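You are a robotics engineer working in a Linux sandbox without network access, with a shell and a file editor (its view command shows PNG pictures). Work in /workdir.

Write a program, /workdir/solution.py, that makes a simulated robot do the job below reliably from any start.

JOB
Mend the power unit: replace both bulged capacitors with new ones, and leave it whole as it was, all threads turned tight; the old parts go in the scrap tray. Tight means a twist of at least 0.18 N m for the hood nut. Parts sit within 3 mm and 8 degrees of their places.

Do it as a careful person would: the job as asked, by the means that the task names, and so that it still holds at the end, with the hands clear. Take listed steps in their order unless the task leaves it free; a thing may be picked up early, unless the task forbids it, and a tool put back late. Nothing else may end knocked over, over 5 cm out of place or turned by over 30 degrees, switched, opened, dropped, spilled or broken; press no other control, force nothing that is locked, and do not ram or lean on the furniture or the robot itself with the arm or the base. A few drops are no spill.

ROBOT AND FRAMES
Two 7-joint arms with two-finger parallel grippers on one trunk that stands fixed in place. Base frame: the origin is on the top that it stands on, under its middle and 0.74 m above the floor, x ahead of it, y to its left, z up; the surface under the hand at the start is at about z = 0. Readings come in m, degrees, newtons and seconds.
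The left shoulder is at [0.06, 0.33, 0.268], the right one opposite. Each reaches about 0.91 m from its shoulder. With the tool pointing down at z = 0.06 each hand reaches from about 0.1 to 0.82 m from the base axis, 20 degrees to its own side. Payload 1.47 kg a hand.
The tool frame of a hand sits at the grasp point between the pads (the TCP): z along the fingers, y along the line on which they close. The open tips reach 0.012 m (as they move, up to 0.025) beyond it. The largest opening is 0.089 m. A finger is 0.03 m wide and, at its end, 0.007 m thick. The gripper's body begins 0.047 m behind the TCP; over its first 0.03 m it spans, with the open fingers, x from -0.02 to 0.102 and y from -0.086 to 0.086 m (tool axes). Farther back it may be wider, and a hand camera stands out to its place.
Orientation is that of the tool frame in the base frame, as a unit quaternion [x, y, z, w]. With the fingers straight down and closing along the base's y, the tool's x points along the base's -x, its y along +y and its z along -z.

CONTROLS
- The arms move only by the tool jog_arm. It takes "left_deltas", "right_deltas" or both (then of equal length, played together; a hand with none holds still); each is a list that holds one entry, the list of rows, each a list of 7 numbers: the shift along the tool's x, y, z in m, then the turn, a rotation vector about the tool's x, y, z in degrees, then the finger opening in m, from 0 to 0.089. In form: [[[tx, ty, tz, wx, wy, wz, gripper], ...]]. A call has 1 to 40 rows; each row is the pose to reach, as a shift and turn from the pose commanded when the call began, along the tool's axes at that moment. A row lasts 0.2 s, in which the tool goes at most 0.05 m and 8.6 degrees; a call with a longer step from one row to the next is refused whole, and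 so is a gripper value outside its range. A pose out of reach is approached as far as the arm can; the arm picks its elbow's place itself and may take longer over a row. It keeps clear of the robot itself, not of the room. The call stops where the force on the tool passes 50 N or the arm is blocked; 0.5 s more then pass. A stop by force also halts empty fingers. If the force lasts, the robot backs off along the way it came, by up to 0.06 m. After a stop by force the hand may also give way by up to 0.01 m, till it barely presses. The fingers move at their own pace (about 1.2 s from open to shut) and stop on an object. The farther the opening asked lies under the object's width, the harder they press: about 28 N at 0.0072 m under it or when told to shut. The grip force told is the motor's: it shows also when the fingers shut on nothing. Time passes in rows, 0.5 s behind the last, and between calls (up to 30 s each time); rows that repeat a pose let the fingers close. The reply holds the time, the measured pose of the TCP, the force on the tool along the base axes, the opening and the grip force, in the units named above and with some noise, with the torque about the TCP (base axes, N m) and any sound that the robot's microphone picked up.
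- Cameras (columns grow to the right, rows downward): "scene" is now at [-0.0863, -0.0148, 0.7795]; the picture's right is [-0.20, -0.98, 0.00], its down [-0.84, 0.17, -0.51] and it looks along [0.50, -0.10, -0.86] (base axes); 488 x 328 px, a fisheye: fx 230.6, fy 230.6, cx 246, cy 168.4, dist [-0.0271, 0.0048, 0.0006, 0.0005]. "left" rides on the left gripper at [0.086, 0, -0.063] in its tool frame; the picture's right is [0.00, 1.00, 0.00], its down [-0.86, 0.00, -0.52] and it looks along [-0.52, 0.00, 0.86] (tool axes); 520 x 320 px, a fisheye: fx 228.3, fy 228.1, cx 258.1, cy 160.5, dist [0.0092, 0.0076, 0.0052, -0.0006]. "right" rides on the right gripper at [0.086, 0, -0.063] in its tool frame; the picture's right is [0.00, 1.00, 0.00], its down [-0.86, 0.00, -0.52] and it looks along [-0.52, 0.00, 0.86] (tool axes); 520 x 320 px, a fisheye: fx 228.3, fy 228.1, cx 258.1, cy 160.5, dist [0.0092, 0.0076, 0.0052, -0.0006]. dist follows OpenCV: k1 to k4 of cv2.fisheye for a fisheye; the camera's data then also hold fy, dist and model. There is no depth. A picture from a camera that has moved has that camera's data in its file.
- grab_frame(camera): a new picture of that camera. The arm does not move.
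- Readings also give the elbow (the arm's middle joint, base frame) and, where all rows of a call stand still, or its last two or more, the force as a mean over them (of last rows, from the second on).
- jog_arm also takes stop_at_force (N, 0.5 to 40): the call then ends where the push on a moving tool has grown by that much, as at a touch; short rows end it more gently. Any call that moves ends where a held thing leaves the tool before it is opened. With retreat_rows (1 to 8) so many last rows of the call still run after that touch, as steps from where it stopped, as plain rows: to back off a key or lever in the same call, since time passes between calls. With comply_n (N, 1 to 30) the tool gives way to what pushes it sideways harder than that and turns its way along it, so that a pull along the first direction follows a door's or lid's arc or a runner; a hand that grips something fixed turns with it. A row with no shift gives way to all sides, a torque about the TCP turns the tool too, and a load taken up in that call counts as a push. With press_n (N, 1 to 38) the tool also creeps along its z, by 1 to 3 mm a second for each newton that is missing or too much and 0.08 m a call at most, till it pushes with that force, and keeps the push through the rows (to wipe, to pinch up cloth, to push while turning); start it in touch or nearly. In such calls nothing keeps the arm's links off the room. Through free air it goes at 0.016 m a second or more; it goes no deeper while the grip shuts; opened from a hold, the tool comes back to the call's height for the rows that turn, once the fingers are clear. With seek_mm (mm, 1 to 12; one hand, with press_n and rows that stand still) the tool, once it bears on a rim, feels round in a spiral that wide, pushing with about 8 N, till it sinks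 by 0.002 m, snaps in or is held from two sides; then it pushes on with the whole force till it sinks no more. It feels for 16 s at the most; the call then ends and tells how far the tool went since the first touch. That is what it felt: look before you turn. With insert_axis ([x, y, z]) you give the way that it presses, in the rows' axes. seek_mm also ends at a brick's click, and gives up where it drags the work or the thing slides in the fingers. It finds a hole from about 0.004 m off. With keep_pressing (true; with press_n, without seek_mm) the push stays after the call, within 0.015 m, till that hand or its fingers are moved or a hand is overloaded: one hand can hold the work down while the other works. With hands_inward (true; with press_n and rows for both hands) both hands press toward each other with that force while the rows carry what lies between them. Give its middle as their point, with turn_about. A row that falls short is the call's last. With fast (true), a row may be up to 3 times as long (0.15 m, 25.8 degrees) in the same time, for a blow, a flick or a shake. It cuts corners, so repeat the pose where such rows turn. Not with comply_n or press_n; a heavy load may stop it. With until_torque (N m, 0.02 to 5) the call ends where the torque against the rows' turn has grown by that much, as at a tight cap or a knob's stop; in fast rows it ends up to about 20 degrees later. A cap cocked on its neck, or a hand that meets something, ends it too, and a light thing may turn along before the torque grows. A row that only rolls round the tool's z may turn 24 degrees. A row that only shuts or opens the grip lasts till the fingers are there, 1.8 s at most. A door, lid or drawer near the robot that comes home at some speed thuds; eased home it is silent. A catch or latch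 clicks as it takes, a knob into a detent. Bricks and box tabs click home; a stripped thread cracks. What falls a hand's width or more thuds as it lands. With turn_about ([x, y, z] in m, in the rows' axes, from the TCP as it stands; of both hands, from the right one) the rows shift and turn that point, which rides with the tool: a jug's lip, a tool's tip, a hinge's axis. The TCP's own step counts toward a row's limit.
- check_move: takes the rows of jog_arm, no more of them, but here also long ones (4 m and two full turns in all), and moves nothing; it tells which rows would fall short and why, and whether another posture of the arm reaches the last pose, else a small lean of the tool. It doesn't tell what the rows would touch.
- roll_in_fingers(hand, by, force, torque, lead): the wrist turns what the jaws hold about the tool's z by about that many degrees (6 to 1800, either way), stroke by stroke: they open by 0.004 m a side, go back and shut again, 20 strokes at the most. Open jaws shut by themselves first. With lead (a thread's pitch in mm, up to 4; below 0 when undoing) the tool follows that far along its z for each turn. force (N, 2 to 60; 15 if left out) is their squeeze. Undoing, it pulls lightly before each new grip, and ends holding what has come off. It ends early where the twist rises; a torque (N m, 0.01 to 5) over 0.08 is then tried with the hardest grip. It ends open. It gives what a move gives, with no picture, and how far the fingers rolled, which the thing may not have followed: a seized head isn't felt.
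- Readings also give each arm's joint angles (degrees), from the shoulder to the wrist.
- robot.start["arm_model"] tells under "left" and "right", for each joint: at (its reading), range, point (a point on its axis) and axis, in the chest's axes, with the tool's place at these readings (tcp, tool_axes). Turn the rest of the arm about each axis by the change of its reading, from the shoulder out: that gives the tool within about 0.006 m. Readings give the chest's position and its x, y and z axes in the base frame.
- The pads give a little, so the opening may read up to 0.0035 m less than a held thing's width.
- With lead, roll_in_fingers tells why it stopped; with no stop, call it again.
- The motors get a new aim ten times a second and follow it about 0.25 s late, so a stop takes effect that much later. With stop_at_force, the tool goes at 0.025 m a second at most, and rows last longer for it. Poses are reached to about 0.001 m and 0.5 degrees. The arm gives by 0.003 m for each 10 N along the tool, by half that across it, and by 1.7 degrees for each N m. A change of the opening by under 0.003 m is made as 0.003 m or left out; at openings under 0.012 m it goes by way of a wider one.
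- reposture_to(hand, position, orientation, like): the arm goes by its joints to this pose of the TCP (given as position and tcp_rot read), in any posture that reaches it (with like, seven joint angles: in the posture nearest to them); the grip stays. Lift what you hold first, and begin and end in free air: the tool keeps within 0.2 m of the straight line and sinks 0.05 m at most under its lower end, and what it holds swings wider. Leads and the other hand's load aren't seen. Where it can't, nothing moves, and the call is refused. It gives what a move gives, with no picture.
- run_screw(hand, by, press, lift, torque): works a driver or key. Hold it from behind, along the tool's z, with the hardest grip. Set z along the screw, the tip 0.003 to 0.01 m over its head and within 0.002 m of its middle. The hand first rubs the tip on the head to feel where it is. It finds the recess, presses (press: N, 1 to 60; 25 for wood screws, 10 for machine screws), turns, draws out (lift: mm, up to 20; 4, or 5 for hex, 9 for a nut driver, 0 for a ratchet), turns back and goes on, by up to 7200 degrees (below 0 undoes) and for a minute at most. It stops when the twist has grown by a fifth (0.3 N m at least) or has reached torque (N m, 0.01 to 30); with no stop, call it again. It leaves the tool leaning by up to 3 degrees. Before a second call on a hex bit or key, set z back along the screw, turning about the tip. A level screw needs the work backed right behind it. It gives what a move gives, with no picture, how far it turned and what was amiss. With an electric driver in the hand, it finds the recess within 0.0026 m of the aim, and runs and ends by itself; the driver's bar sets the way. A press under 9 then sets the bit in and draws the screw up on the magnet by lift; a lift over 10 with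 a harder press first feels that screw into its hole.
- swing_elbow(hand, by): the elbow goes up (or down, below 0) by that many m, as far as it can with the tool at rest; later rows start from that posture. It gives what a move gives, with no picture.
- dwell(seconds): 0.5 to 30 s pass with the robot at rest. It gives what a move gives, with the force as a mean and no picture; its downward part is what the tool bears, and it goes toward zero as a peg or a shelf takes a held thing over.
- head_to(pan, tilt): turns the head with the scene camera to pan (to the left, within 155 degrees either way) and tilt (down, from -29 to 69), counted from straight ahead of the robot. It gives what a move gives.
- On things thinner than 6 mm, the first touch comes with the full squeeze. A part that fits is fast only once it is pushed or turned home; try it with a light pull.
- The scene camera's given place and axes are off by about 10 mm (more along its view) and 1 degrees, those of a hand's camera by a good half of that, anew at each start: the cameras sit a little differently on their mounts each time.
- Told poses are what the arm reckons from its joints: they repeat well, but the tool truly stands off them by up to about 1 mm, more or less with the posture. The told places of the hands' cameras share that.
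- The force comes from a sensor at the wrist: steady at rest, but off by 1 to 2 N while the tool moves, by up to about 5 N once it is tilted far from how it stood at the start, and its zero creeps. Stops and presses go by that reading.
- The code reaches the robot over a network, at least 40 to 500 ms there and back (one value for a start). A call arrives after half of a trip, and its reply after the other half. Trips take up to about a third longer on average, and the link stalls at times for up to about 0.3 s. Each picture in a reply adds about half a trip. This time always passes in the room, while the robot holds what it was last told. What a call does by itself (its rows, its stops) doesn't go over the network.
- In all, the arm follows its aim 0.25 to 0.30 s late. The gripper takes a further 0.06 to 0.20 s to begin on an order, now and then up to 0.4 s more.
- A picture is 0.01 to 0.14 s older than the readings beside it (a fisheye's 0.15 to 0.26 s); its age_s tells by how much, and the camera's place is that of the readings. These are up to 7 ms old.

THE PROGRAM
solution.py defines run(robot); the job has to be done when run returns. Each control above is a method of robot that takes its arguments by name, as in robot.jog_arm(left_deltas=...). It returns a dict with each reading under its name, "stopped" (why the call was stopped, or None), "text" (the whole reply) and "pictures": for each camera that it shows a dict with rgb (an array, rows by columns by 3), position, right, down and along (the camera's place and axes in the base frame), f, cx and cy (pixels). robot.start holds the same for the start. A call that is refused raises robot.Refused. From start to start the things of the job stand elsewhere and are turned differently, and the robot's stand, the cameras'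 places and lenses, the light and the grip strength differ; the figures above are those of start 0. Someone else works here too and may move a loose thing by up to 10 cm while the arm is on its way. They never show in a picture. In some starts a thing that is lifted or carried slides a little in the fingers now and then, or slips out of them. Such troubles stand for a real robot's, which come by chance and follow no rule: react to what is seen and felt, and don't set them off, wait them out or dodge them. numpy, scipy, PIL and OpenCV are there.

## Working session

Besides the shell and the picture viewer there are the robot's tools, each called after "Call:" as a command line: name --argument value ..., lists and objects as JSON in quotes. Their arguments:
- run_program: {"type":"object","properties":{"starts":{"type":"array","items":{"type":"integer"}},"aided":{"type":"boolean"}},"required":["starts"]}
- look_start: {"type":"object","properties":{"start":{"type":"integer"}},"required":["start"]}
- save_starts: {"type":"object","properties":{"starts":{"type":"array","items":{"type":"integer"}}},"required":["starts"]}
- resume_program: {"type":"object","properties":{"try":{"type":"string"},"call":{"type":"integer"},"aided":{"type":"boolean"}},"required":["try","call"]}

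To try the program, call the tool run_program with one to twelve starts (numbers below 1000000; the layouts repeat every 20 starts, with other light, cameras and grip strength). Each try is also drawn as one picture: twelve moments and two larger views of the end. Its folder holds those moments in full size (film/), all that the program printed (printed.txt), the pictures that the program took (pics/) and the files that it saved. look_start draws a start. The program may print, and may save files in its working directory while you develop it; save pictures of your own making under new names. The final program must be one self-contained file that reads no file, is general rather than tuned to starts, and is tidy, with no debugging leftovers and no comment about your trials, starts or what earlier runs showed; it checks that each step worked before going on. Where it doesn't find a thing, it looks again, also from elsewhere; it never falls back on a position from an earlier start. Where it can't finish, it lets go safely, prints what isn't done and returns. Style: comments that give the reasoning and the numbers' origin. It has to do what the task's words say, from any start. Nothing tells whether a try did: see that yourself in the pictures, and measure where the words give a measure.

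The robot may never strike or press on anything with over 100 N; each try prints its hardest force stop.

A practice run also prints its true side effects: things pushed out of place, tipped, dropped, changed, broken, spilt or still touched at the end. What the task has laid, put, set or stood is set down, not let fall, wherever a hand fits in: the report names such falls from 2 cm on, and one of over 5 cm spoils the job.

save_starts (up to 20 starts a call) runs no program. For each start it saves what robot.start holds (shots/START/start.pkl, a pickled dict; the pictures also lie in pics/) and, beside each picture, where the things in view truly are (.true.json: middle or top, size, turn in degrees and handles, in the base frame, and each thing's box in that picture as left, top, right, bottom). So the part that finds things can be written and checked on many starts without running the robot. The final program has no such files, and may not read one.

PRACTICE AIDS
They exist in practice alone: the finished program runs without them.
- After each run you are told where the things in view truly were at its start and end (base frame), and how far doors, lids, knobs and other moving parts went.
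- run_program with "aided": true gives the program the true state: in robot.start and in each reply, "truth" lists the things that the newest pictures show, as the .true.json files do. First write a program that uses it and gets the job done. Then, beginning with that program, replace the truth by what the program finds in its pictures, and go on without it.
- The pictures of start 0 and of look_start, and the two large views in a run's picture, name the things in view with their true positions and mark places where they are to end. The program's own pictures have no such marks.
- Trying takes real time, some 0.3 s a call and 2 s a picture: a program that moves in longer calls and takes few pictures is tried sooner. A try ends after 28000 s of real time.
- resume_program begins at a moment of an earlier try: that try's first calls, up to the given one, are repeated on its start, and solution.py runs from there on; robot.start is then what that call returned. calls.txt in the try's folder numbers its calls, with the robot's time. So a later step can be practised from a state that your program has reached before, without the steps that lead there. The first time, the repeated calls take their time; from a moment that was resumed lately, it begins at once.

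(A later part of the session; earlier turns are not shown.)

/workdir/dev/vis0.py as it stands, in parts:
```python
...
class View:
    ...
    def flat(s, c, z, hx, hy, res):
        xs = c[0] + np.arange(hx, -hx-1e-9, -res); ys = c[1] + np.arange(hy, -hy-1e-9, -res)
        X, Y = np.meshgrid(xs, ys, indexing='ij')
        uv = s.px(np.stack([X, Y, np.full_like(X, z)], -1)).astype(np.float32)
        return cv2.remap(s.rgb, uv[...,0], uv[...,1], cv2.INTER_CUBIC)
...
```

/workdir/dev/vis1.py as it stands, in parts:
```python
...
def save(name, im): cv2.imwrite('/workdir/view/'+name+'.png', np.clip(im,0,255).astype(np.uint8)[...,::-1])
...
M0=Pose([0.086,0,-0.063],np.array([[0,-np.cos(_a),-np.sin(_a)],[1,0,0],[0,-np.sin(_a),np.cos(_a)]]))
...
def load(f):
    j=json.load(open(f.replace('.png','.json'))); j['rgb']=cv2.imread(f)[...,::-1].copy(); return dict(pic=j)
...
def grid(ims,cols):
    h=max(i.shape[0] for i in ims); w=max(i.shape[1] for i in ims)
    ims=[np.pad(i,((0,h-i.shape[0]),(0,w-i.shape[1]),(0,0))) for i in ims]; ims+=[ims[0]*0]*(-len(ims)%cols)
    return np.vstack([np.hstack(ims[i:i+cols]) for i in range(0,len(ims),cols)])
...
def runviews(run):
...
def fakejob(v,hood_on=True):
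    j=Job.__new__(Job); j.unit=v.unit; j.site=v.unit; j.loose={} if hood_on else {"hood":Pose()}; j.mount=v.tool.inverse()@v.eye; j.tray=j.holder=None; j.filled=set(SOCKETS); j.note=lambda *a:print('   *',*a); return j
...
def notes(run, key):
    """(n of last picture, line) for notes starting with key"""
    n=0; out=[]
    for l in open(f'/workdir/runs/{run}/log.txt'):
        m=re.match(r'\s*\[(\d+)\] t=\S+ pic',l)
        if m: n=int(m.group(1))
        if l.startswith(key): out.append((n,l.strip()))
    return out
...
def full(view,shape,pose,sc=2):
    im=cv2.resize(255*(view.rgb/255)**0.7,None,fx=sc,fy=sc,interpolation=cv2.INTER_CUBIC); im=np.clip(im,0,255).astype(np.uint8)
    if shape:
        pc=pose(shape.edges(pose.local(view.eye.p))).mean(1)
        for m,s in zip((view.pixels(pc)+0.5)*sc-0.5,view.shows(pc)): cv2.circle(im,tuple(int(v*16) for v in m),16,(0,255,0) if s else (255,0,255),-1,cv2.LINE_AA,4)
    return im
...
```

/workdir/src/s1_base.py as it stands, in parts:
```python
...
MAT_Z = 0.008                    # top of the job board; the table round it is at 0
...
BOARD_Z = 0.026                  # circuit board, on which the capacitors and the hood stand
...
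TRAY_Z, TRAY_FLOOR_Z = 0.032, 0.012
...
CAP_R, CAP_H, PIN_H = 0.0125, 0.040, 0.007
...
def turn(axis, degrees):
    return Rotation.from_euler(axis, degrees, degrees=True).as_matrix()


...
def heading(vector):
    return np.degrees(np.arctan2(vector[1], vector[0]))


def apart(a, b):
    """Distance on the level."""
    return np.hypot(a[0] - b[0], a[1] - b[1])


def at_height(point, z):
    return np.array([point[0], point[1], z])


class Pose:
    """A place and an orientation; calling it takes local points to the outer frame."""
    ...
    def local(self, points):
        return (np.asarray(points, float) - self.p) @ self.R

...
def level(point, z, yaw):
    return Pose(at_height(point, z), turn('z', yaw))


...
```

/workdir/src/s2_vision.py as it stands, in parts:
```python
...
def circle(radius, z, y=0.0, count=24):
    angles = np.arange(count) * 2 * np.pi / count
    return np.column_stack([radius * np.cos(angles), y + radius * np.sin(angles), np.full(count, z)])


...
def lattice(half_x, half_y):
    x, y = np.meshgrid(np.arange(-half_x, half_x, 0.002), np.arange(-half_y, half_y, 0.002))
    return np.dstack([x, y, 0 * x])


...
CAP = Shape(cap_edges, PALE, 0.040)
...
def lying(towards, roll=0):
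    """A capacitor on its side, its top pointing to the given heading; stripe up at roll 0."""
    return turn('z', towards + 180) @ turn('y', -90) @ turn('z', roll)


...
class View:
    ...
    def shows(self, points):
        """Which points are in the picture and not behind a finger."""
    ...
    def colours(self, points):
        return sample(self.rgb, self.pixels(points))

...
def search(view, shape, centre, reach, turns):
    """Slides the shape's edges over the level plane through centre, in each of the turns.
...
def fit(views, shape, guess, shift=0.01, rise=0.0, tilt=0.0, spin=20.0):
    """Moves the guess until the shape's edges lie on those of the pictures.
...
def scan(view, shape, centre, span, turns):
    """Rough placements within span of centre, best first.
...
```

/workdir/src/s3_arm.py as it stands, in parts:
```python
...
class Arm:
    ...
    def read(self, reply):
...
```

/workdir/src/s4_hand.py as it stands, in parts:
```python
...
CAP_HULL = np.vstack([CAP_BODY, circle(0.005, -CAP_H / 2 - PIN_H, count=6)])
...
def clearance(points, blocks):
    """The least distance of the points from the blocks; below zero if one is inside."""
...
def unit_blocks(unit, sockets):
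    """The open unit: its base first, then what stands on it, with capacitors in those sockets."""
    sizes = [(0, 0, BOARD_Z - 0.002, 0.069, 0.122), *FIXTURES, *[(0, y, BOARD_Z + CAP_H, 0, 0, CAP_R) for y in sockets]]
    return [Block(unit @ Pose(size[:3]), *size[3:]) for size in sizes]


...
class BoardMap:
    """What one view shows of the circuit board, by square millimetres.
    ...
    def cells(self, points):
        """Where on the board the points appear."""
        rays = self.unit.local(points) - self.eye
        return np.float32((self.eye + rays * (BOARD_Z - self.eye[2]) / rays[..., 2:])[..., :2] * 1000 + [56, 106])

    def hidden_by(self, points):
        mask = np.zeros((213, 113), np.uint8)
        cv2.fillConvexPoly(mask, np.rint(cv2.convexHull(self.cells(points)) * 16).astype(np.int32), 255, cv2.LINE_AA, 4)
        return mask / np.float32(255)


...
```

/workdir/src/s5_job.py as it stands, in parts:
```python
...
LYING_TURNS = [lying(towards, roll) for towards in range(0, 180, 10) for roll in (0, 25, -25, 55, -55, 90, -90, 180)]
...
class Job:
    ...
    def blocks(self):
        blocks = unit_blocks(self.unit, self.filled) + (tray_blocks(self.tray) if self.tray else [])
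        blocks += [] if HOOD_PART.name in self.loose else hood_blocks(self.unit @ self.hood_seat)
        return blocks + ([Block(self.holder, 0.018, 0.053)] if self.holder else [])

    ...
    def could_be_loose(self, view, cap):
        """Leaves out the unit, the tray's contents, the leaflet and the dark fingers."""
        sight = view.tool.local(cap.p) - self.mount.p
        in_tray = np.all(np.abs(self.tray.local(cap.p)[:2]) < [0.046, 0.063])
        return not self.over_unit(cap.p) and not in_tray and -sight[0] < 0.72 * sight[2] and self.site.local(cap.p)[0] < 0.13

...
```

View /workdir/view/a.png

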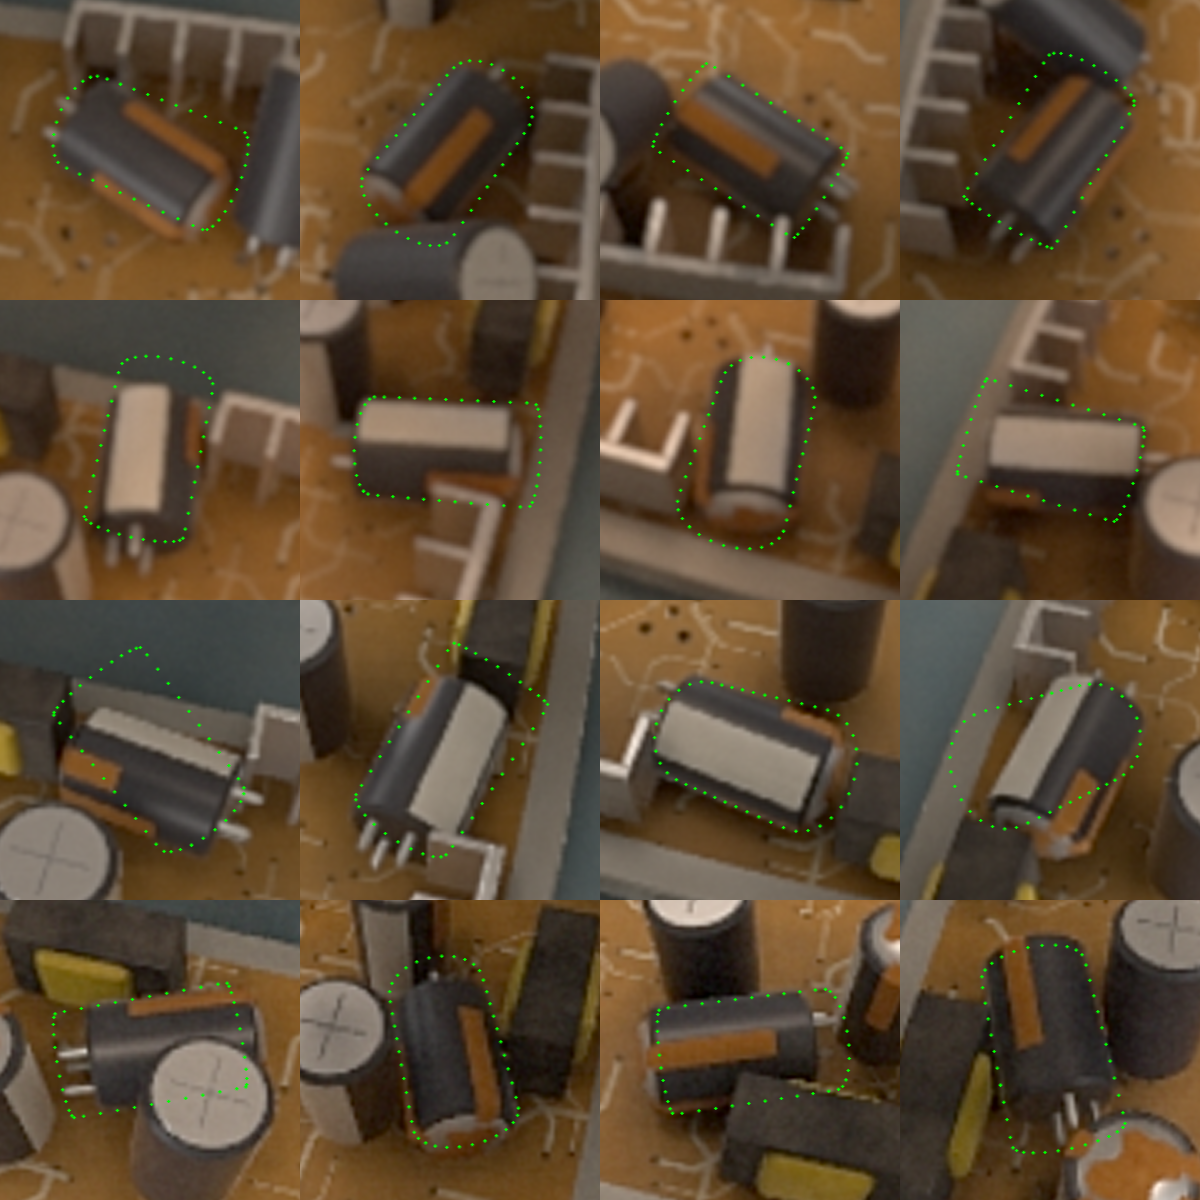

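```bash
cd /workdir; cat src/s1_base.py | sed -n 1,97p; cat src/s2_vision.py
```

```text
"""Mend the power unit: swap its two bulged capacitors for the spares and close it again.

The left hand does the work and its camera does the seeing.  Lengths are in m, angles in
degrees, forces in N.  Sizes of parts were measured in rectified pictures and by touch.
"""
from collections import namedtuple
from functools import lru_cache

import cv2
import numpy as np
from scipy.optimize import least_squares, minimize
from scipy.spatial.transform import Rotation

# ---------------------------------------------------------------------------- the parts

MAT_Z = 0.008                    # top of the job board; the table round it is at 0
BASE_Z = 0.025                   # rim of the unit's base
BOARD_Z = 0.026                  # circuit board, on which the capacitors and the hood stand
BAR_Z = 0.075                    # top of the clamp bar in its place
HOOD_Z = 0.077                   # top of the hood in its place
STUD_Z = 0.092                   # tips of the two studs
HOLDER_Z = 0.024                 # top of the wooden holder for spares
TRAY_Z, TRAY_FLOOR_Z = 0.032, 0.012
STUDS = (0.098, -0.098)          # along the unit from its middle, like the sockets
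SOCKETS = (-0.066, -0.022, 0.022, 0.066)
HOLES = (-0.035, 0.035)          # along the holder from its middle
CAP_R, CAP_H, PIN_H = 0.0125, 0.040, 0.007
STRIPE = 27.5                    # the pale polarity stripe spans this angle to either side
NUT_R, NUT_H, PITCH = 0.013, 0.013, 0.001
DISC_H = 0.010                   # of a nut's knurled disc; the rest of its height is a collar below
BAR_H, HOOD_H = 0.008, 0.051
REACH_OF_TIPS = 0.025            # of the fingers beyond the grasp point, at the openings used here


def finger_thickness(up):
    """Of a finger with its links, that far up from its tip."""
    return np.interp(up, [0, 0.015, 0.035, 0.045, 0.06], [0.007, 0.010, 0.012, 0.025, 0.040])


# ---------------------------------------------------------------------------- geometry

def turn(axis, degrees):
    return Rotation.from_euler(axis, degrees, degrees=True).as_matrix()


def wrap(degrees, period=360):
    return (degrees + period / 2) % period - period / 2


def heading(vector):
    return np.degrees(np.arctan2(vector[1], vector[0]))


def apart(a, b):
    """Distance on the level."""
    return np.hypot(a[0] - b[0], a[1] - b[1])


def at_height(point, z):
    return np.array([point[0], point[1], z])


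class Pose:
    """A place and an orientation; calling it takes local points to the outer frame."""

    def __init__(self, p=(0, 0, 0), R=np.eye(3)):
        self.p, self.R = np.array(p, float), R

    def __call__(self, points):
        return self.p + np.asarray(points, float) @ self.R.T

    def __matmul__(self, other):
        return Pose(self(other.p), self.R @ other.R)

    def local(self, points):
        return (np.asarray(points, float) - self.p) @ self.R

    def inverse(self):
        return Pose(-self.p @ self.R, self.R.T)

    def nudged(self, step):
        """Shifted by step[:3] in the outer frame, turned by step[3:] about its own axes."""
        return Pose(self.p + step[:3], self.R @ Rotation.from_rotvec(step[3:], degrees=True).as_matrix())

    @property
    def yaw(self):
        return heading(self.R[:, 0])


def level(point, z, yaw):
    return Pose(at_height(point, z), turn('z', yaw))


def turned_to(pose, yaw):
    """Turned about its own z, which is taken to be near upright."""
    return pose @ Pose(R=turn('z', yaw - pose.yaw))

# ---------------------------------------------------------------------------- shapes
# A shape lists the edges that an eye at a given place sees of a part, as short pieces in the
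# part's own frame.  Seen from the eye, each piece has the higher "tone" on its left; the tone
# is a mix of red, green and blue that sets the part off from what lies round it.

Shape = namedtuple('Shape', 'edges tone size')
PALE, WARM, RED = (0.3, 0.4, 0.3), (0.7, 0.6, -1.0), (1.2, -1.2, 0.0)


def chop(corners, step, closed=True):
    """The line through the corners, cut into pieces no longer than step."""
    corners = np.asarray(corners, float)
    starts, ends = (corners, np.roll(corners, -1, 0)) if closed else (corners[:-1], corners[1:])
    counts = np.maximum(np.ceil(np.linalg.norm(ends - starts, axis=1) / step), 1).astype(int)
    side = np.repeat(np.arange(len(starts)), counts)
    index = np.arange(len(side)) - np.repeat(np.cumsum(counts) - counts, counts)
    shares = (index[:, None] + [0, 1]) / counts[side, None]
    return starts[side, None] + shares[..., None] * (ends - starts)[side, None]


def circle(radius, z, y=0.0, count=24):
    angles = np.arange(count) * 2 * np.pi / count
    return np.column_stack([radius * np.cos(angles), y + radius * np.sin(angles), np.full(count, z)])


def rectangle(half_x, half_y, z, x=0.0, y=0.0):
    return np.array([[x + half_x, y + half_y, z], [x - half_x, y + half_y, z],
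                     [x - half_x, y - half_y, z], [x + half_x, y - half_y, z]])


def lattice(half_x, half_y):
    x, y = np.meshgrid(np.arange(-half_x, half_x, 0.002), np.arange(-half_y, half_y, 0.002))
    return np.dstack([x, y, 0 * x])


def silhouette(top, depth, eye, step):
    """Outline, as the eye sees it, of the convex prism that reaches depth below the face top."""
    corners = np.vstack([top, top - [0, 0, depth]])
    ahead = corners.mean(0) - eye
    across = np.cross(ahead, np.eye(3)[np.argmin(np.abs(ahead))])
    seen = (corners - eye) @ np.column_stack([across, np.cross(across, ahead), ahead])
    flat = (seen[:, :2] / seen[:, 2:] * 1000).astype(np.float32)
    return chop(corners[cv2.convexHull(flat, returnPoints=False).ravel()], step)


def sunk(pieces):
    """The same edges with the lower tone inside: a hole, a slot or a dark body."""
    return pieces[:, ::-1]


# Four groups of eight vent slots; the origin is the middle of the hood's top.
VENTS = np.vstack([sunk(chop(rectangle(0.0212, 0.0012, 0, x, y + 0.00636 * (k - 3.5)), 0.011))
                   for x in (-0.0288, 0.0288) for y in (-0.0617, 0.0617) for k in range(8)])


def hood_edges(eye):
    return np.vstack([VENTS, chop(rectangle(0.063, 0.114, 0), 0.012)])


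def base_edges(eye):
    """The open unit: the rim of its base, and the board but for the side of the heat sink."""
    return np.vstack([chop(rectangle(0.0688, 0.1217, 0), 0.005), chop(rectangle(0.058, 0.108, 0), 0.005, closed=False)])


def bar_edges(eye):
    outline = silhouette(rectangle(0.008, 0.107, 0), BAR_H, eye, 0.004)
    ends = outline[np.ptp(outline[:, :, 1], axis=1) < 0.001]
    parts = [outline, ends, ends]                                       # only they tell its place lengthwise
    for y in STUDS:
        # One sees through a hole between the near half of its top rim and the far half of
        # its lower rim, but only when looking down steeply.
        towards = eye - [0, y, 0]
        if np.hypot(*towards[:2]) < 0.6 * towards[2]:
            for z, side in ((0, 1), (-BAR_H, -1)):
                rim = chop(circle(0.004, z, y, 16), 0.004)
                parts.append(sunk(rim[side * (rim.mean(1) - [0, y, z]) @ towards > 0]))
    return np.vstack(parts)


def nut_edges(eye):
    """The origin is the middle of its top.  The collar shows only from the side."""
    disc = silhouette(circle(0.0136, 0), DISC_H, eye, 0.004)            # over the knurl
    if eye[2] > 0.4 * np.linalg.norm(eye):
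        return np.vstack([disc, sunk(chop(circle(0.003, 0, count=8), 0.004))])
    collar = silhouette(circle(0.007, -DISC_H), NUT_H - DISC_H, eye, 0.004)
    return np.vstack([disc, collar[collar[:, :, 2].mean(1) < -DISC_H - 0.001]])


def hole_edges(eye):
    return sunk(chop(circle(0.00825, 0, count=16), 0.004))


def holder_edges(eye):
    body = silhouette(rectangle(0.018, 0.053, 0), HOLDER_Z - MAT_Z, eye, 0.004)
    return np.vstack([body] + [hole_edges(eye) + [0, y, 0] for y in HOLES])


def tray_edges(eye):
    rim = np.vstack([circle(0.010, 0, count=12) + corner for corner in rectangle(0.038, 0.055, 0)])
    return silhouette(rim, TRAY_Z - MAT_Z, eye, 0.006)


def cap_marks(eye):
    """The pale stripe (towards x) and the bare top (towards z); the origin is the body's middle."""
    angles = np.radians(np.linspace(-STRIPE, STRIPE, 5))
    arc = np.column_stack([CAP_R * np.cos(angles), CAP_R * np.sin(angles), np.full(5, 0.0012 - CAP_H / 2)])
    stripe = chop(np.vstack([arc, arc[::-1] * [1, 1, -1]]), 0.004)
    middles = stripe.mean(1)
    sight = (eye - middles) / np.linalg.norm(eye - middles, axis=1, keepdims=True)
    parts = [stripe[(middles * sight)[:, :2].sum(1) > 0.2 * CAP_R]]
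    if eye[2] - CAP_H / 2 > 0.35 * np.linalg.norm(eye):
        parts.append(chop(circle(0.01065, CAP_H / 2), 0.004))
    return np.vstack(parts)


def cap_edges(eye):
    body = sunk(silhouette(circle(0.0123, CAP_H / 2), CAP_H, eye, 0.004))
    middles = body.mean(1)
    on_stripe = np.abs(heading(middles.T)) < STRIPE + 10
    return np.vstack([body[~on_stripe], cap_marks(eye)])


HOOD = Shape(hood_edges, PALE, 0.135)
BASE = Shape(base_edges, WARM, 0.145)
BAR = Shape(bar_edges, RED, 0.128)
NUT = Shape(nut_edges, WARM, 0.028)
HOLDER = Shape(holder_edges, WARM, 0.088)       # with what may stand in it
HOLE = Shape(hole_edges, WARM, 0.012)
TRAY = Shape(tray_edges, WARM, 0.100)
CAP = Shape(cap_edges, PALE, 0.040)
HELD_CAP = Shape(cap_marks, PALE, 0.040)       # the dark fingers hide the body's outline


def lying(towards, roll=0):
    """A capacitor on its side, its top pointing to the given heading; stripe up at roll 0."""
    return turn('z', towards + 180) @ turn('y', -90) @ turn('z', roll)


# ---------------------------------------------------------------------------- seeing

Match = namedtuple('Match', 'pose quality evidence')
FAINT = 0.04                     # tone step per pixel, over brightness, that is half an edge


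def best_of(matches):
    return max(matches, key=lambda match: match.evidence)


def preferring(likely, other):
    """The match that is likely beforehand, unless the other fits clearly better."""
    return other if other.quality > likely.quality + 0.1 else likely


def sample(image, pixels):
    """Values of the image between its pixels; it is drawn out past its border, which so is no edge."""
    flat = np.asarray(pixels, np.float32).reshape(-1, pixels.shape[-2], 2)
    values = cv2.remap(image, flat, None, cv2.INTER_CUBIC, borderMode=cv2.BORDER_REPLICATE)
    return values.reshape(pixels.shape[:-1] + image.shape[2:])


def slopes(rgb, tone):
    """Gradient of a tone, relative to the brightness there so that shade does not matter."""
    smooth = cv2.GaussianBlur(rgb, (0, 0), 0.7)
    plane = smooth @ np.float32(tone)
    light = cv2.GaussianBlur(rgb.max(2), (0, 0), 3) + 12
    return np.dstack([cv2.Sobel(plane, cv2.CV_32F, 1, 0), cv2.Sobel(plane, cv2.CV_32F, 0, 1)]) / (8 * light[..., None])


def saturate(gradient):
    """Keeps an edge's direction and caps its strength, so that no one edge outvotes the rest."""
    return gradient / np.sqrt((gradient ** 2).sum(-1, keepdims=True) + FAINT ** 2)


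class View:
    """One picture of the hand's fisheye camera, with the tool's pose when it was taken."""

    def __init__(self, picture, tool, mount, opening):
        self.lens, self.rgb = picture, picture['rgb'].astype(np.float32)
        self.tool, self.eye, self.opening = tool, tool @ mount, opening
        self.gradients = {}

    def pixels(self, points):
        ray = self.eye.local(points)
        radius = np.hypot(ray[..., 0], ray[..., 1]) + 1e-12
        angle = np.arctan2(radius, ray[..., 2])
        scale = angle * np.polyval([*self.lens['dist'][::-1], 1], angle ** 2) / radius
        return ray[..., :2] * scale[..., None] * [self.lens['f'], self.lens['fy']] + [self.lens['cx'], self.lens['cy']]

    def shows(self, points):
        """Which points are in the picture and not behind a finger."""
        pixels = self.pixels(points)
        seen = np.all((pixels > 4) & (pixels < np.subtract(self.rgb.shape[1::-1], 5)), -1)
        eye = self.tool.local(self.eye.p)
        sight = self.tool.local(points) - eye
        for x in (0.015, 0.005, -0.005, -0.015):                        # slices through the fingers
            share = (x - eye[0]) / np.minimum(sight[..., 0], -1e-9)
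            beside = np.abs(eye[1] + share * sight[..., 1]) - self.opening / 2
            up = REACH_OF_TIPS - eye[2] - share * sight[..., 2]
            seen &= (share > 1) | (up < -0.002) | (beside < -0.001) | (beside > finger_thickness(up) + 0.002)
        return seen

    def colours(self, points):
        return sample(self.rgb, self.pixels(points))

    def gradient(self, tone):
        if tone not in self.gradients:
            self.gradients[tone] = slopes(self.rgb, tone)
        return self.gradients[tone]

    def plan(self, centre, half, step):
        """The level plane through centre as seen from above: x to the right, y upward."""
        offsets = np.arange(-half, half + 1) * step
        x, y = np.meshgrid(offsets, -offsets)
        return self.colours(centre + np.dstack([x, y, 0 * x]))


def left_normals(ends):
    """Normals, as long as the pieces, of pieces given in picture coordinates (rows downward)."""
    run = ends[:, 1] - ends[:, 0]
    return np.column_stack([run[:, 1], -run[:, 0]])


def search(view, shape, centre, reach, turns):
    """Slides the shape's edges over the level plane through centre, in each of the turns.

    Returns the placements within reach of centre that beat their neighbours, best first."""
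    height = view.eye.p[2] - centre[2]
    step = np.linalg.norm(view.eye.p - centre) / view.lens['f']         # about one pixel
    half, slide = int(shape.size / step), int(reach / step) + 1
    field = saturate(slopes(view.plan(centre, half + slide, step), shape.tone))
    field = cv2.GaussianBlur(field, (0, 0), 0.8)
    scores, lengths = [], []
    for R in turns:
        pose = Pose(centre, R)
        rays = pose(shape.edges(pose.local(view.eye.p))) - view.eye.p
        ends = (view.eye.p + rays * height / -rays[..., 2:] - centre)[..., :2] * [1, -1] / step
        normals = left_normals(ends)
        cells = np.clip(np.rint(ends.mean(1)).astype(int) + half, 0, 2 * half)
        kernel = np.zeros((2 * half + 1, 2 * half + 1, 2), np.float32)
        np.add.at(kernel, (cells[:, 1], cells[:, 0]), normals)
        lengths.append(np.linalg.norm(normals, axis=1).sum() + 1e-9)
        # Turns show different amounts of edge: prefer the one that explains the most of them.
        scores.append(cv2.matchTemplate(field, kernel, cv2.TM_CCORR) - np.float32(0.25 * lengths[-1]))
    best, which = np.max(scores, 0), np.argmax(scores, 0)
    rows, columns = np.nonzero(best == cv2.dilate(best, np.ones((int(0.02 / step) | 1,) * 2)))
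    peaks = sorted(zip(best[rows, columns], rows, columns), reverse=True)[:4]
    return [Match(Pose(centre + np.array([column - slide, slide - row, 0]) * step, turns[which[row, column]]),
                  score / lengths[which[row, column]] + 0.25, score) for score, row, column in peaks]


def trace(view, shape, pose, reach):
    """For each piece of edge in view, finds the steepest step of tone within reach (pixels).

    Returns the pieces' middles (own frame), normals and lengths (pixels), where along the
    normal the step lies, and how well the picture agrees with the edge as it is placed now."""
    pieces = shape.edges(pose.local(view.eye.p))
    pieces = pieces[view.shows(pose(pieces.mean(1)))]
    if not len(pieces):
        return None
    middles = pieces.mean(1)
    normals = left_normals(view.pixels(pose(pieces)))
    lengths = np.linalg.norm(normals, axis=1) + 1e-9
    normals /= lengths[:, None]
    offsets = np.arange(-reach, reach + 0.01, 0.125)
    spots = view.pixels(pose(middles))[:, None] + offsets[:, None] * normals[:, None]
    gradient = sample(view.gradient(shape.tone), spots)
    steepness = np.einsum('ijk,ik->ij', gradient, normals)
    peak = steepness.argmax(1)
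    rows = np.arange(len(peak))
    agreement = np.einsum('ijk,ik->ij', saturate(gradient), normals)
    found = np.clip(agreement[rows, peak], 0, 1) * (peak > 0) * (peak < len(offsets) - 1)
    goals = (spots[rows, peak] * normals).sum(1)
    return middles, normals, lengths, goals, found, agreement[:, len(offsets) // 2]


def fit(views, shape, guess, shift=0.01, rise=0.0, tilt=0.0, spin=20.0):
    """Moves the guess until the shape's edges lie on those of the pictures.

    shift, rise, tilt and spin (about the part's own z) say how far the guess may be off."""
    slack = np.maximum([shift, shift, rise, tilt, tilt, spin], 1e-7)
    step = np.zeros(6)
    for reach in (3.0, 2.0, 1.5, 1.5):
        traces = [(view, trace(view, shape, guess.nudged(step * slack), reach)) for view in views]
        traces = [(view, found) for view, found in traces if found]

        def misfit(step):
            pose = guess.nudged(step * slack)
            return np.concatenate([step] + [((view.pixels(pose(middles)) * normals).sum(1) - goals) * found
                                            * np.sqrt(np.minimum(lengths, 6) / 2)
                                            for view, (middles, normals, lengths, goals, found, _) in traces])

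        step = least_squares(misfit, step, loss='soft_l1', f_scale=0.5, max_nfev=6).x
    pose = guess.nudged(step * slack)
    traces = [found for found in (trace(view, shape, pose, 0.125) for view in views) if found]
    lengths = np.concatenate([[0]] + [found[2] for found in traces])
    agreement = np.concatenate([[0]] + [found[5] for found in traces])
    whole = sum(np.linalg.norm(left_normals(view.pixels(pose(shape.edges(pose.local(view.eye.p))))), axis=1).sum()
                for view in views)
    # Edges outside the picture count half against the match, so that a sliver cannot pass.
    quality = lengths @ agreement / max((lengths.sum() + whole) / 2, 1)
    return Match(pose, quality, lengths @ (agreement - 0.4))


def refine(view, shape, guess):
    """Fits a shape that is expected within 12 mm and 8 degrees of the guess, at its height."""
    turns = [guess.R @ turn('z', angle) for angle in range(-8, 9, 2)]
    return fit([view], shape, search(view, shape, guess.p, 0.012, turns)[0].pose)


def triangulate(views, shape, guess):
    """Fits a shape to several views, its height being unsure along the first one's line of sight."""
    sight = (guess.p - views[0].eye.p) / (guess.p[2] - views[0].eye.p[2])
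    return best_of(fit(views, shape, Pose(guess.p + rise * sight, guess.R), rise=0.004) for rise in np.linspace(-0.008, 0.008, 5))


def scan(view, shape, centre, span, turns):
    """Rough placements within span of centre, best first.

    A part with some height looks different from place to place, so the area goes by tiles."""
    count = int(np.ceil(span / (1.2 * shape.size)))
    offsets = (np.arange(count) * 2 + 1 - count) * span / count
    tiles = [centre + [x, y, 0] for x in offsets for y in offsets]
    return sorted((match for tile in tiles if view.shows(tile + rectangle(*[span / count / 2] * 2, 0)).any()
                   for match in search(view, shape, tile, span / count, turns)), key=lambda match: -match.evidence)


def pins_show(views, cap, end):
    """How clearly thin bright lines stand out beyond one end (-1 or 1) of a lying capacitor.

    Blue is used because the pins are bright in it and the wood and the tray are not."""
    clearest = 0.0
    for view in views:
        if end * cap.local(view.eye.p)[2] < -0.045:                     # the body hides that end
            continue
        side = np.cross(cap.R[:, 2], view.eye.p - cap.p)
        side /= np.linalg.norm(side)
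        beyond = end * (CAP_H / 2 + np.linspace(0.002, 0.006, 5))
        points = cap.p + beyond[:, None, None] * cap.R[:, 2] + np.linspace(-0.009, 0.009, 37)[:, None] * side
        profile = view.colours(points)[..., 2].mean(0, keepdims=True)
        lines = cv2.morphologyEx(profile, cv2.MORPH_TOPHAT, np.ones((1, 9)))
        clearest = max(clearest, lines.max() / (profile.mean() + 12))
    return clearest


def collar_shows(view, nut):
    """How sharply, in a slanting view, a collar breaks the smooth face that a flat nut turns up."""
    face = nut(np.vstack([circle(radius, 0) for radius in (0.006, 0.007, 0.008, 0.009)]))
    steep = np.linalg.norm(sample(view.gradient(WARM), view.pixels(face)), axis=-1)
    return np.percentile(steep, 85) / FAINT


def stained(views, cap):
    """Share of a capacitor's top that is brown from leaking: 0.6 if it is bulged, else none."""
    top = cap(np.vstack([circle(radius, CAP_H / 2) for radius in (0.003, 0.005, 0.007, 0.0085)]))
    brown = []
    for view in views:
        sight = view.eye.p - top.mean(0)
        if sight @ cap.R[:, 2] > 0.3 * np.linalg.norm(sight):
            red, _, blue = view.colours(top).T
            brown.extend((red > 1.8 * blue + 8)[view.shows(top)])
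    return np.mean(brown) if brown else 0.0


def stripe_heading(views, cap):
    """Which way a standing capacitor's stripe faces; if no view shows it, away from them all."""
    ring = circle(CAP_R, 0, count=120)
    skin = cap.p + ring + np.linspace(-0.012, 0.012, 5)[:, None, None] * cap.R[:, 2]
    votes = np.zeros(len(ring))
    for view in views:
        sight = view.eye.p - skin
        facing = view.shows(skin) & ((sight * ring).sum(-1) > 0.15 * CAP_R * np.linalg.norm(sight, axis=-1))
        if facing.any():
            # The stripe is over twice as bright as the body, which is most of what is seen.
            bright = view.colours(skin).min(-1)
            votes += (facing * np.clip(bright / (np.percentile(bright[facing], 25) + 5) - 1.5, -0.5, 0.5)).sum(0)
    angles = heading(ring.T)
    gaps = np.abs(wrap(angles[:, None] - angles))
    return angles[np.argmax(((gaps < STRIPE) + 0.02 * (1 - gaps / 180)) @ votes)]


def covered(view, place, half_x, half_y):
    """Share of a rectangle on the tray's floor where something hides its yellow."""
    red, green, blue = view.colours(place(lattice(half_x, half_y))).T
    return np.mean(np.minimum(red, 1.25 * green) < 2 * blue + 8)


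def plain(view, place, half_x, half_y):
    """Whether the picture shows a level rectangle whole and without a sharp edge in it."""
    points = place(lattice(half_x, half_y))
    if not view.shows(points).all():
        return False
    steep = [np.linalg.norm(sample(view.gradient(tone), view.pixels(points)), axis=-1) for tone in (PALE, WARM)]
    return np.count_nonzero(np.maximum(*steep) > 1.5 * FAINT) < 5


def camera_pose(picture):
    u, _, vt = np.linalg.svd(np.column_stack([picture['right'], picture['down'], picture['along']]))
    return Pose(picture['position'], u @ vt)


def told_seat(tools, cameras):
    """Where the told camera sits on the told tool, and the offset between the two kinds of reading.

    The offset, about 1 mm, stays put in the base frame; so turning the hand tells the two apart."""
    terms = np.vstack([np.hstack([tool.R, np.eye(3, 2)]) for tool in tools])
    x = np.linalg.lstsq(terms, np.concatenate([camera.p - tool.p for tool, camera in zip(tools, cameras)]), rcond=None)[0]
    R = Rotation.from_matrix([tool.R.T @ camera.R for tool, camera in zip(tools, cameras)]).mean().as_matrix()
    return Pose(x[:3], R), Pose([*x[3:], 0])


def calibrate(views, mount, hood):
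    """The camera's true seat on the hand and the hood's pose, from several views of the hood.

    The told seat is off by some millimetres, more than a pin's or a stud's play.  The hood's
    vents make a sharp pattern, and only the true seat lets all views agree on where it is."""
    marks = rectangle(0.05, 0.085, 0)
    for doubt in (0.02, 0.01, 0.0):                                     # of the camera's height
        views = [View(view.lens, view.tool, mount, view.opening) for view in views]
        seen = []
        for view in views:
            rough = [search(view, HOOD, hood.p + [0, 0, rise], 0.025, [hood.R @ turn('z', a) for a in (-2, 0, 2)])[0]
                     for rise in np.arange(-doubt, doubt + 0.001, 0.01)]
            match = best_of(fit([view], HOOD, guess.pose, rise=0.02, tilt=3) for guess in rough)
            if match.quality > 0.4:
                seen.append((view, view.pixels(match.pose(marks))))
        if len(seen) < 4:
            return mount, hood, np.inf

        def solution(x):
            return mount.nudged(x[:6] * np.repeat([0.001, 1], 3)), hood.nudged([x[6] / 1000, x[7] / 1000, 0, 0, 0, x[8]])

        def misfit(x):
            seat, place = solution(x)
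            for view, _ in seen:
                view.eye = view.tool @ seat
            return np.concatenate([(view.pixels(place(marks)) - pixels).ravel() for view, pixels in seen])

        result = least_squares(misfit, np.zeros(9), loss='soft_l1', f_scale=0.5)
        mount, hood = solution(result.x)
    return mount, hood, np.sqrt(np.mean(result.fun ** 2))
```

```bash
cd /workdir; cat > dev/g2.py <<'E'
exec(open('/workdir/dev/vis1.py').read())
data=[]
for s in range(100,112):
    run=f'023_start{s}'; V=runviews(run)
    filled=[-0.066,0.022,0.066] if s%2==0 else [-0.066,0.022]
    last=None
    for n,l in notes(run,'* stray'):
        ns=[m for m in sorted(V) if m<=n][-4:]
        vs=[V[m] for m in ns]; u=vs[0].unit
        tru=[u.local(np.array(t['centre'])) for t in vs[-1].truth if 'bulged' in t['name'] and 'centre' in t]
        tru=[p for p in tru if abs(p[0])<0.09 and abs(p[1])<0.14 and (s%2 or np.hypot(p[0],p[1]-0.066)>0.012)]
        if not tru or last is not None and np.linalg.norm(tru[0]-last)<0.002: continue
        last=tru[0]
        B=unit_blocks(u,filled); maps=[BoardMap(v,u,B[1:]) for v in vs]
        data.append(dict(s=s,n=n,u=(u.p,u.R),filled=filled,maps=[(m.eye,m.strange) for m in maps],tru=tru[0]))
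pickle.dump(data,open('/workdir/dev/stray.pkl','wb')); print(len(data))
E
python3 dev/g2.py
cat > dev/g3.py <<'E'
exec(open('/workdir/dev/vis1.py').read())
data=pickle.load(open('/workdir/dev/stray.pkl','rb'))
def stray2(maps, unit, blocks, tol, grav, k=5e4):
    spots = unit(np.concatenate([lattice(0.064, 0.114) + [0, 0, BOARD_Z + z] for z in (0.0125, 0.02, 0.028, 0.038)]))
    votes = sum(cv2.remap(cv2.GaussianBlur(m.strange, (0, 0), 8), m.cells(spots), None, cv2.INTER_LINEAR) for m in maps)
    middle = spots.reshape(-1, 3)[votes.argmax()]
    def pose(x): return Pose(middle + x[:3] / 1000, turn('z', 3 * x[3]) @ turn('y', 3 * x[4]))
    def cost(x):
        P=pose(x); hull = P(CAP_HULL)
        return k*max(BOARD_Z-hull[:,2].min(),0)+ k * max(-clearance(hull, blocks[1:])-tol, 0) +grav*1000*(P.p[2]-BOARD_Z-CAP_R) - np.mean([(m.hidden_by(hull) * m.strange).sum() for m in maps])
    def descend(x):
        simplex = x + np.vstack([np.zeros(5), 4 * np.eye(5)])
        return minimize(cost, x, method='Nelder-Mead', options={'initial_simplex': simplex, 'xatol': 0.3, 'fatol': 2})
    starts = [np.array([0, 0, 0, yaw / 3, tilt / 3]) for yaw in range(0, 360, 30) for tilt in (20, 45, 70, 90, 135)]
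    best = descend(min(map(descend, sorted(starts, key=cost)[:8]), key=lambda result: result.fun).x)
    return pose(best.x), -best.fun
for tol,grav in eval(sys.argv[1]):
    E=[];t=time.time()
    for d in data:
        u=Pose(*d['u']); B=unit_blocks(u,d['filled']); maps=[]
        for e,st in d['maps']:
            m=BoardMap.__new__(BoardMap); m.unit,m.eye,m.strange=u,e,st; maps.append(m)
        cap,sc=stray2(maps,u,B,tol,grav); E.append([*((u.local(cap.p)-d['tru'])*1000),sc,d['tru'][2]*1000,abs(cap.R[2,2])])
    E=np.array(E); e=np.linalg.norm(E[:,:3],axis=1); flat=E[:,4]<39.5
    print(tol,grav,'err pct',np.percentile(e,[50,75,90,97]),'flat n',flat.sum(),'tilt>12deg',(E[flat,5]>0.21).sum(),'err flat',np.percentile(e[flat],[50,90]),'others',np.percentile(e[~flat],[50,90]),'min score',np.sort(E[:,3])[:3],round(time.time()-t),flush=True)
E
(OMP_NUM_THREADS=1 python3 dev/g3.py "[(0,0),(0.003,5)]" > /tmp/a1 & OMP_NUM_THREADS=1 python3 dev/g3.py "[(0.003,0),(0.003,12)]" > /tmp/a2; wait); cat /tmp/a1 /tmp/a2
```

```text
101
0 0 err pct [3.79 5.01 7.44 9.97] flat n 80 tilt>12deg 6 err flat [3.61 7.46] others [4.81 7.37] min score [275.79 288.63 333.79] 35
0.003 5 err pct [ 3.64  4.98  7.95 11.23] flat n 80 tilt>12deg 1 err flat [3.32 5.24] others [ 7.85 11.23] min score [246.3  272.51 324.52] 34
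0.003 0 err pct [3.78 5.   6.81 8.65] flat n 80 tilt>12deg 4 err flat [3.71 6.72] others [4.7  6.87] min score [275.69 293.53 354.66] 34
0.003 12 err pct [ 3.64  5.11  8.96 11.75] flat n 80 tilt>12deg 1 err flat [3.18 5.04] others [ 8.16 11.75] min score [201.36 239.45 272.52] 35
```

```bash
cd /workdir; grep -n "== DROP 3" runs/023_start102/log.txt; awk '/== DROP 3/{f=1} f' runs/023_start102/log.txt | grep -E "^\* guesses|^get" | cut -c1-260 | head -24; cat > dev/g4.py <<'E'
exec(open('/workdir/dev/vis1.py').read())
def streaks(views, cap):
    side = np.vstack([circle(CAP_R, z) for z in np.linspace(-0.018, 0.018, 13)])
    ends = np.vstack([circle(r, z) for r in (0.004, 0.008) for z in (-CAP_H/2, CAP_H/2)])
    pts = np.vstack([side, ends]); nor = np.vstack([side*[1,1,0]/CAP_R, np.sign(ends*[0,0,1])])
    out=[]
    for view in views:
        sight = cap.local(view.eye.p) - pts
        facing = ((sight*nor).sum(1) > 0.45*np.linalg.norm(sight,axis=1)) & view.shows(cap(pts))
        red,_,blue = view.colours(cap(pts)).T
        out.extend((red > 1.8*blue+8)[facing])
    return np.mean(out) if out else 0
rows=[]
for run in sorted(glob.glob('/workdir/runs/02[23]_*')):
    run=run.split('/')[-1]
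    N=notes(run,'* cap ')
    if not N: continue
    V=runviews(run)
    for n,l in N:
        x=[float(a) for a in re.findall(r'-?\d+\.?\d*(?:e-\d+)?',l)]
        q,p,ax=x[0],np.array(x[1:4])/1000,np.array(x[4:7]); ax/=np.linalg.norm(ax)
        ns=[m for m in sorted(V) if m<=n][-2:]; vs=[V[m] for m in ns]
        R=turn('z',heading(ax))@turn('y',np.degrees(np.arccos(ax[2])))
        kind=[t['name'] for t in vs[-1].truth if 'capacitor' in t['name'] and 'centre' in t and np.linalg.norm(np.array(t['centre'])-p)<0.012]
        rows.append((kind[0] if kind else 'none',q,streaks(vs,Pose(p,R)),run,n))
for k in ('bulged capacitor','capacitor','none'):
    r=[x for x in rows if x[0]==k and x[1]>0.44]; print(k,len(r),sorted((round(x[2],3),x[1]) for x in r)[:: 1 if k[0]=='b' else -1][:22])
E
python3 dev/g4.py | sed 's/np.float64//g'
```

```text
460:== DROP 3 792.0 [  9.37 -90.63 134.9 ]
* guesses ((0.49, 19, [257. -46.  21.]))
* guesses ((0.62, 26, [259. -53.  20.]))
* guesses ()
* guesses ()
* guesses ((0.95, 115, [240. -47.  15.]), (0.49, 11, [444. -34.  21.]))
* guesses ((0.50, 15, [197.  83.  20.]))
* guesses ((0.97, 138, [244. -48.  16.]), (0.46, 7, [350. -34.  20.]))
* guesses ((0.79, 85, [460. 286.  23.]), (0.56, 37, [346. 288.  21.]), (0.48, 9, [417. 337.  21.]))
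* guesses ((0.91, 110, [ 371. -142.   20.]), (0.63, 30, [ 322. -191.   21.]), (0.47, 15, [ 330. -161.   22.]))
* guesses ((0.77, 84, [333. 287.  30.]), (0.48, 16, [349. 226.  21.]), (0.45, 6, [268. 303.  21.]))
* guesses ((0.72, 58, [ 370. -144.   20.]), (0.49, 26, [ 233. -265.   20.]), (0.58, 23, [ 312. -191.   21.]))
* guesses ((0.76, 70, [352. 389.  46.]), (0.63, 66, [457. 333.  22.]), (0.66, 51, [430. 389.  45.]))
* guesses ((0.49, 19, [ 408. -282.   21.]), (0.51, 15, [ 309. -297.   20.]))
* guesses ((0.60, 54, [371. 330.  10.]), (0.51, 45, [334. 331.  21.]), (0.54, 18, [120. 352.  21.]), (0.46, 13, [322. 391.  46.]))
* guesses ((0.61, 26, [ 315. -297.   23.]), (0.58, 24, [ 277. -292.   22.]), (0.49, 11, [ 141. -339.   20.]))
get: the hand fell short of its goal
* guesses ((0.45, 13, [258. -47.  20.]))
* guesses ((0.56, 19, [260. -51.  20.]))
* guesses ()
* guesses ()
* guesses ((0.93, 112, [240. -48.  15.]), (0.48, 10, [443. -34.  21.]))
* guesses ()
* guesses ((0.97, 138, [244. -49.  16.]))
* guesses ((0.78, 84, [460. 287.  23.]), (0.77, 74, [497. 290.  12.]), (0.56, 35, [346. 288.  21.]), (0.51, 13, [417. 337.  21.]))
bulged capacitor 13 [((0.125), 0.47), ((0.133), 0.69), ((0.159), 0.6), ((0.183), 0.61), ((0.183), 0.61), ((0.188), 0.61), ((0.206), 0.64), ((0.268), 0.65), ((0.279), 0.76), ((0.308), 0.59), ((0.347), 0.61), ((0.354), 0.57), ((0.359), 0.67)]
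capacitor 65 [((0.024), 0.63), ((0.01), 0.91), ((0.01), 0.85), ((0.005), 0.93), ((0.005), 0.93), ((0.005), 0.82), ((0.005), 0.79), ((0.005), 0.72), ((0.0), 0.92), ((0.0), 0.91), ((0.0), 0.9), ((0.0), 0.89), ((0.0), 0.89), ((0.0), 0.88), ((0.0), 0.88), ((0.0), 0.88), ((0.0), 0.87), ((0.0), 0.87), ((0.0), 0.86), ((0.0), 0.86), ((0.0), 0.85), ((0.0), 0.85)]
none 69 [((0.856), 0.49), ((0.849), 0.46), ((0.846), 0.46), ((0.81), 0.46), ((0.796), 0.49), ((0.792), 0.45), ((0.788), 0.48), ((0.787), 0.47), ((0.769), 0.45), ((0.769), 0.45), ((0.751), 0.45), ((0.74), 0.48), ((0.736), 0.45), ((0.733), 0.48), ((0.702), 0.46), ((0.625), 0.45), ((0.508), 0.5), ((0.497), 0.5), ((0.487), 0.54), ((0.375), 0.5), ((0.375), 0.49), ((0.365), 0.46)]
```

```bash
cd /workdir; cat > dev/g5.py <<'E'
exec(open('/workdir/dev/vis1.py').read())
run='023_start102'; V=runviews(run); p=np.array([0.439,-0.197,0.0205]); ims=[]
for n,l in notes(run,'* guesses'):
    v=V[n]
    if v.shows(p[None])[0] and apart(v.eye.p,p)<0.2:
        m=fit([v],CAP,search(v,CAP,p,0.01,LYING_TURNS)[0].pose,rise=0.003,tilt=5)
        s=v.tool.local(p)-M0.p
        print(n,v.eye.p*1000,round(m.quality,2),m.evidence,m.pose.p*1000,-s[0]/s[2],l[:100]); ims.append(full(v,CAP,m.pose,1))
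save('a',grid(ims[:4],2))
E
python3 dev/g5.py
```

```text
452 [ 373.38 -243.64  216.51] 0.73 29.763468586542714 [ 442.05 -192.63   20.18] 0.23822198587129864 * guesses ((0.91, 110, [ 371. -142.   20.]), (0.63, 30, [ 322. -191.   21.]), (0.47, 15, [ 330. -161
517 [ 356.47 -364.94  217.61] 0.61 15.091199569769 [ 432.35 -206.24   20.89] 0.8406328653405788 * guesses ((0.49, 19, [ 408. -282.   21.]), (0.51, 15, [ 309. -297.   20.]))
614 [ 373.17 -244.15  217.31] 0.72 28.5359017280785 [ 441.22 -192.99   20.02] 0.24117878278129073 * guesses ((0.90, 107, [ 370. -143.   21.]), (0.64, 30, [ 322. -190.   18.]), (0.50, 24, [ 330. -161
```

View /workdir/view/a.png

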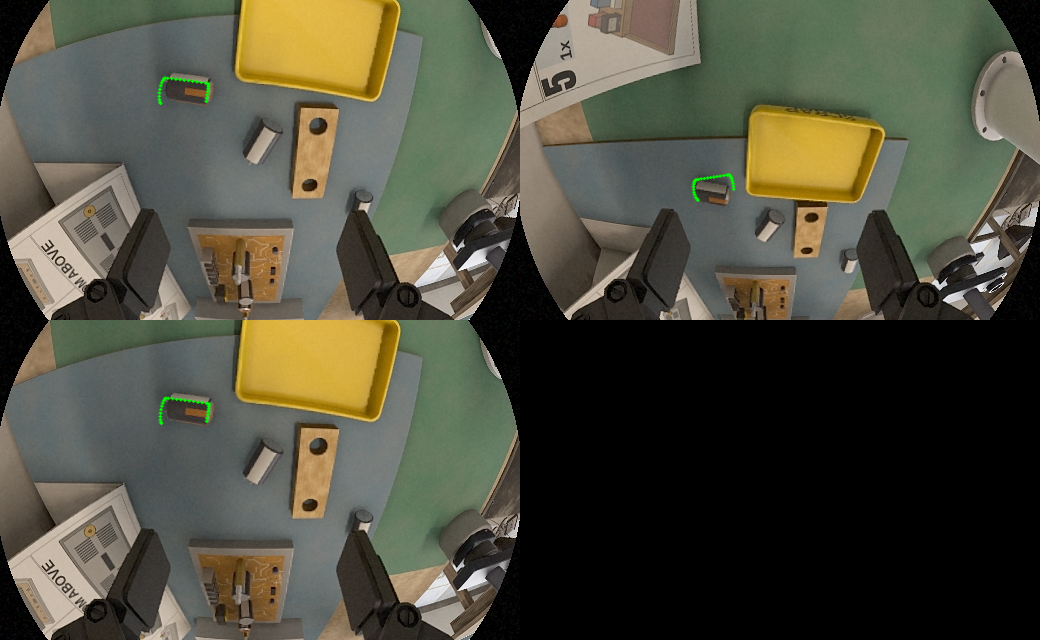

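```bash
cd /workdir; cat > dev/g6.py <<'E'
exec(open('/workdir/dev/vis1.py').read())
run='023_start102'; V=runviews(run); p=np.array([0.439,-0.197,0.0205])
v=V[452]; j=fakejob(v,False); j.tray=level([0.325,-0.244],TRAY_Z,-7); place=np.array([0.379,-0.2,0.024])
for rolls in ((0,60,-60,180),(0,45,-45,80,-80,180)):
    rough=[lying(t,r) for t in range(0,180,15) for r in rolls]
    t=time.time(); ms=[m for m in scan(v,CAP,at_height(place,MAT_Z+CAP_R),0.15,rough) if j.could_be_loose(v,m.pose)]; print(time.time()-t)
    for k,m in enumerate(ms[:14]):
        f=fit([v],CAP,m.pose,rise=0.003,tilt=5); print(k,round(m.quality,2),round(m.evidence),m.pose.p*1000,'->',round(f.quality,2),round(f.evidence),'<<<' if apart(m.pose.p,p)<0.02 else '')
E
python3 dev/g6.py
```

```text
1.0030348300933838
0 0.56 74 [ 371.57 -140.89   20.5 ] -> 0.91 110 
1 0.57 49 [ 440.25 -199.68   20.5 ] -> 0.8 58 <<<
2 0.43 43 [ 332.1  -161.56   20.5 ] -> 0.47 15 
3 0.55 38 [ 438.31 -200.43   20.5 ] -> 0.29 -15 <<<
4 0.39 34 [ 349.96 -149.35   20.5 ] -> 0.4 0 
5 0.47 32 [ 382.36 -147.33   20.5 ] -> 0.51 15 
6 0.37 30 [ 378.57 -127.42   20.5 ] -> 0.48 17 
7 0.37 29 [ 411.22 -252.45   20.5 ] -> 0.46 16 
8 0.44 29 [ 408.58 -271.8    20.5 ] -> 0.48 27 
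9 0.43 22 [ 349.25 -121.8    20.5 ] -> 0.43 3 
10 0.34 21 [ 275.3  -212.07   20.5 ] -> 0.37 -8 
11 0.35 21 [ 269.43 -260.98   20.5 ] -> 0.41 9 
12 0.4 20 [ 255.74 -260.98   20.5 ] -> 0.41 4 
13 0.39 18 [ 262.59 -210.11   20.5 ] -> 0.43 4 
1.4258549213409424
0 0.56 74 [ 371.57 -140.89   20.5 ] -> 0.91 110 
1 0.51 62 [ 320.83 -168.14   20.5 ] -> 0.57 38 
2 0.57 46 [ 439.26 -198.53   20.5 ] -> 0.79 57 <<<
3 0.39 34 [ 349.96 -149.35   20.5 ] -> 0.4 0 
4 0.39 31 [ 379.52 -146.38   20.5 ] -> 0.54 32 
5 0.37 30 [ 378.57 -127.42   20.5 ] -> 0.48 17 
6 0.37 29 [ 411.22 -252.45   20.5 ] -> 0.46 16 
7 0.43 27 [ 408.58 -271.8    20.5 ] -> 0.5 27 
8 0.42 26 [ 433.21 -202.32   20.5 ] -> 0.39 -2 <<<
9 0.5 24 [ 255.74 -260.98   20.5 ] -> 0.51 11 
10 0.43 22 [ 349.25 -121.8    20.5 ] -> 0.43 3 
11 0.39 19 [ 262.59 -210.11   20.5 ] -> 0.49 12 
12 0.38 19 [ 275.3  -212.07   20.5 ] -> 0.4 0 
13 0.45 18 [ 286.27 -165.62   20.5 ] -> 0.53 11 
```

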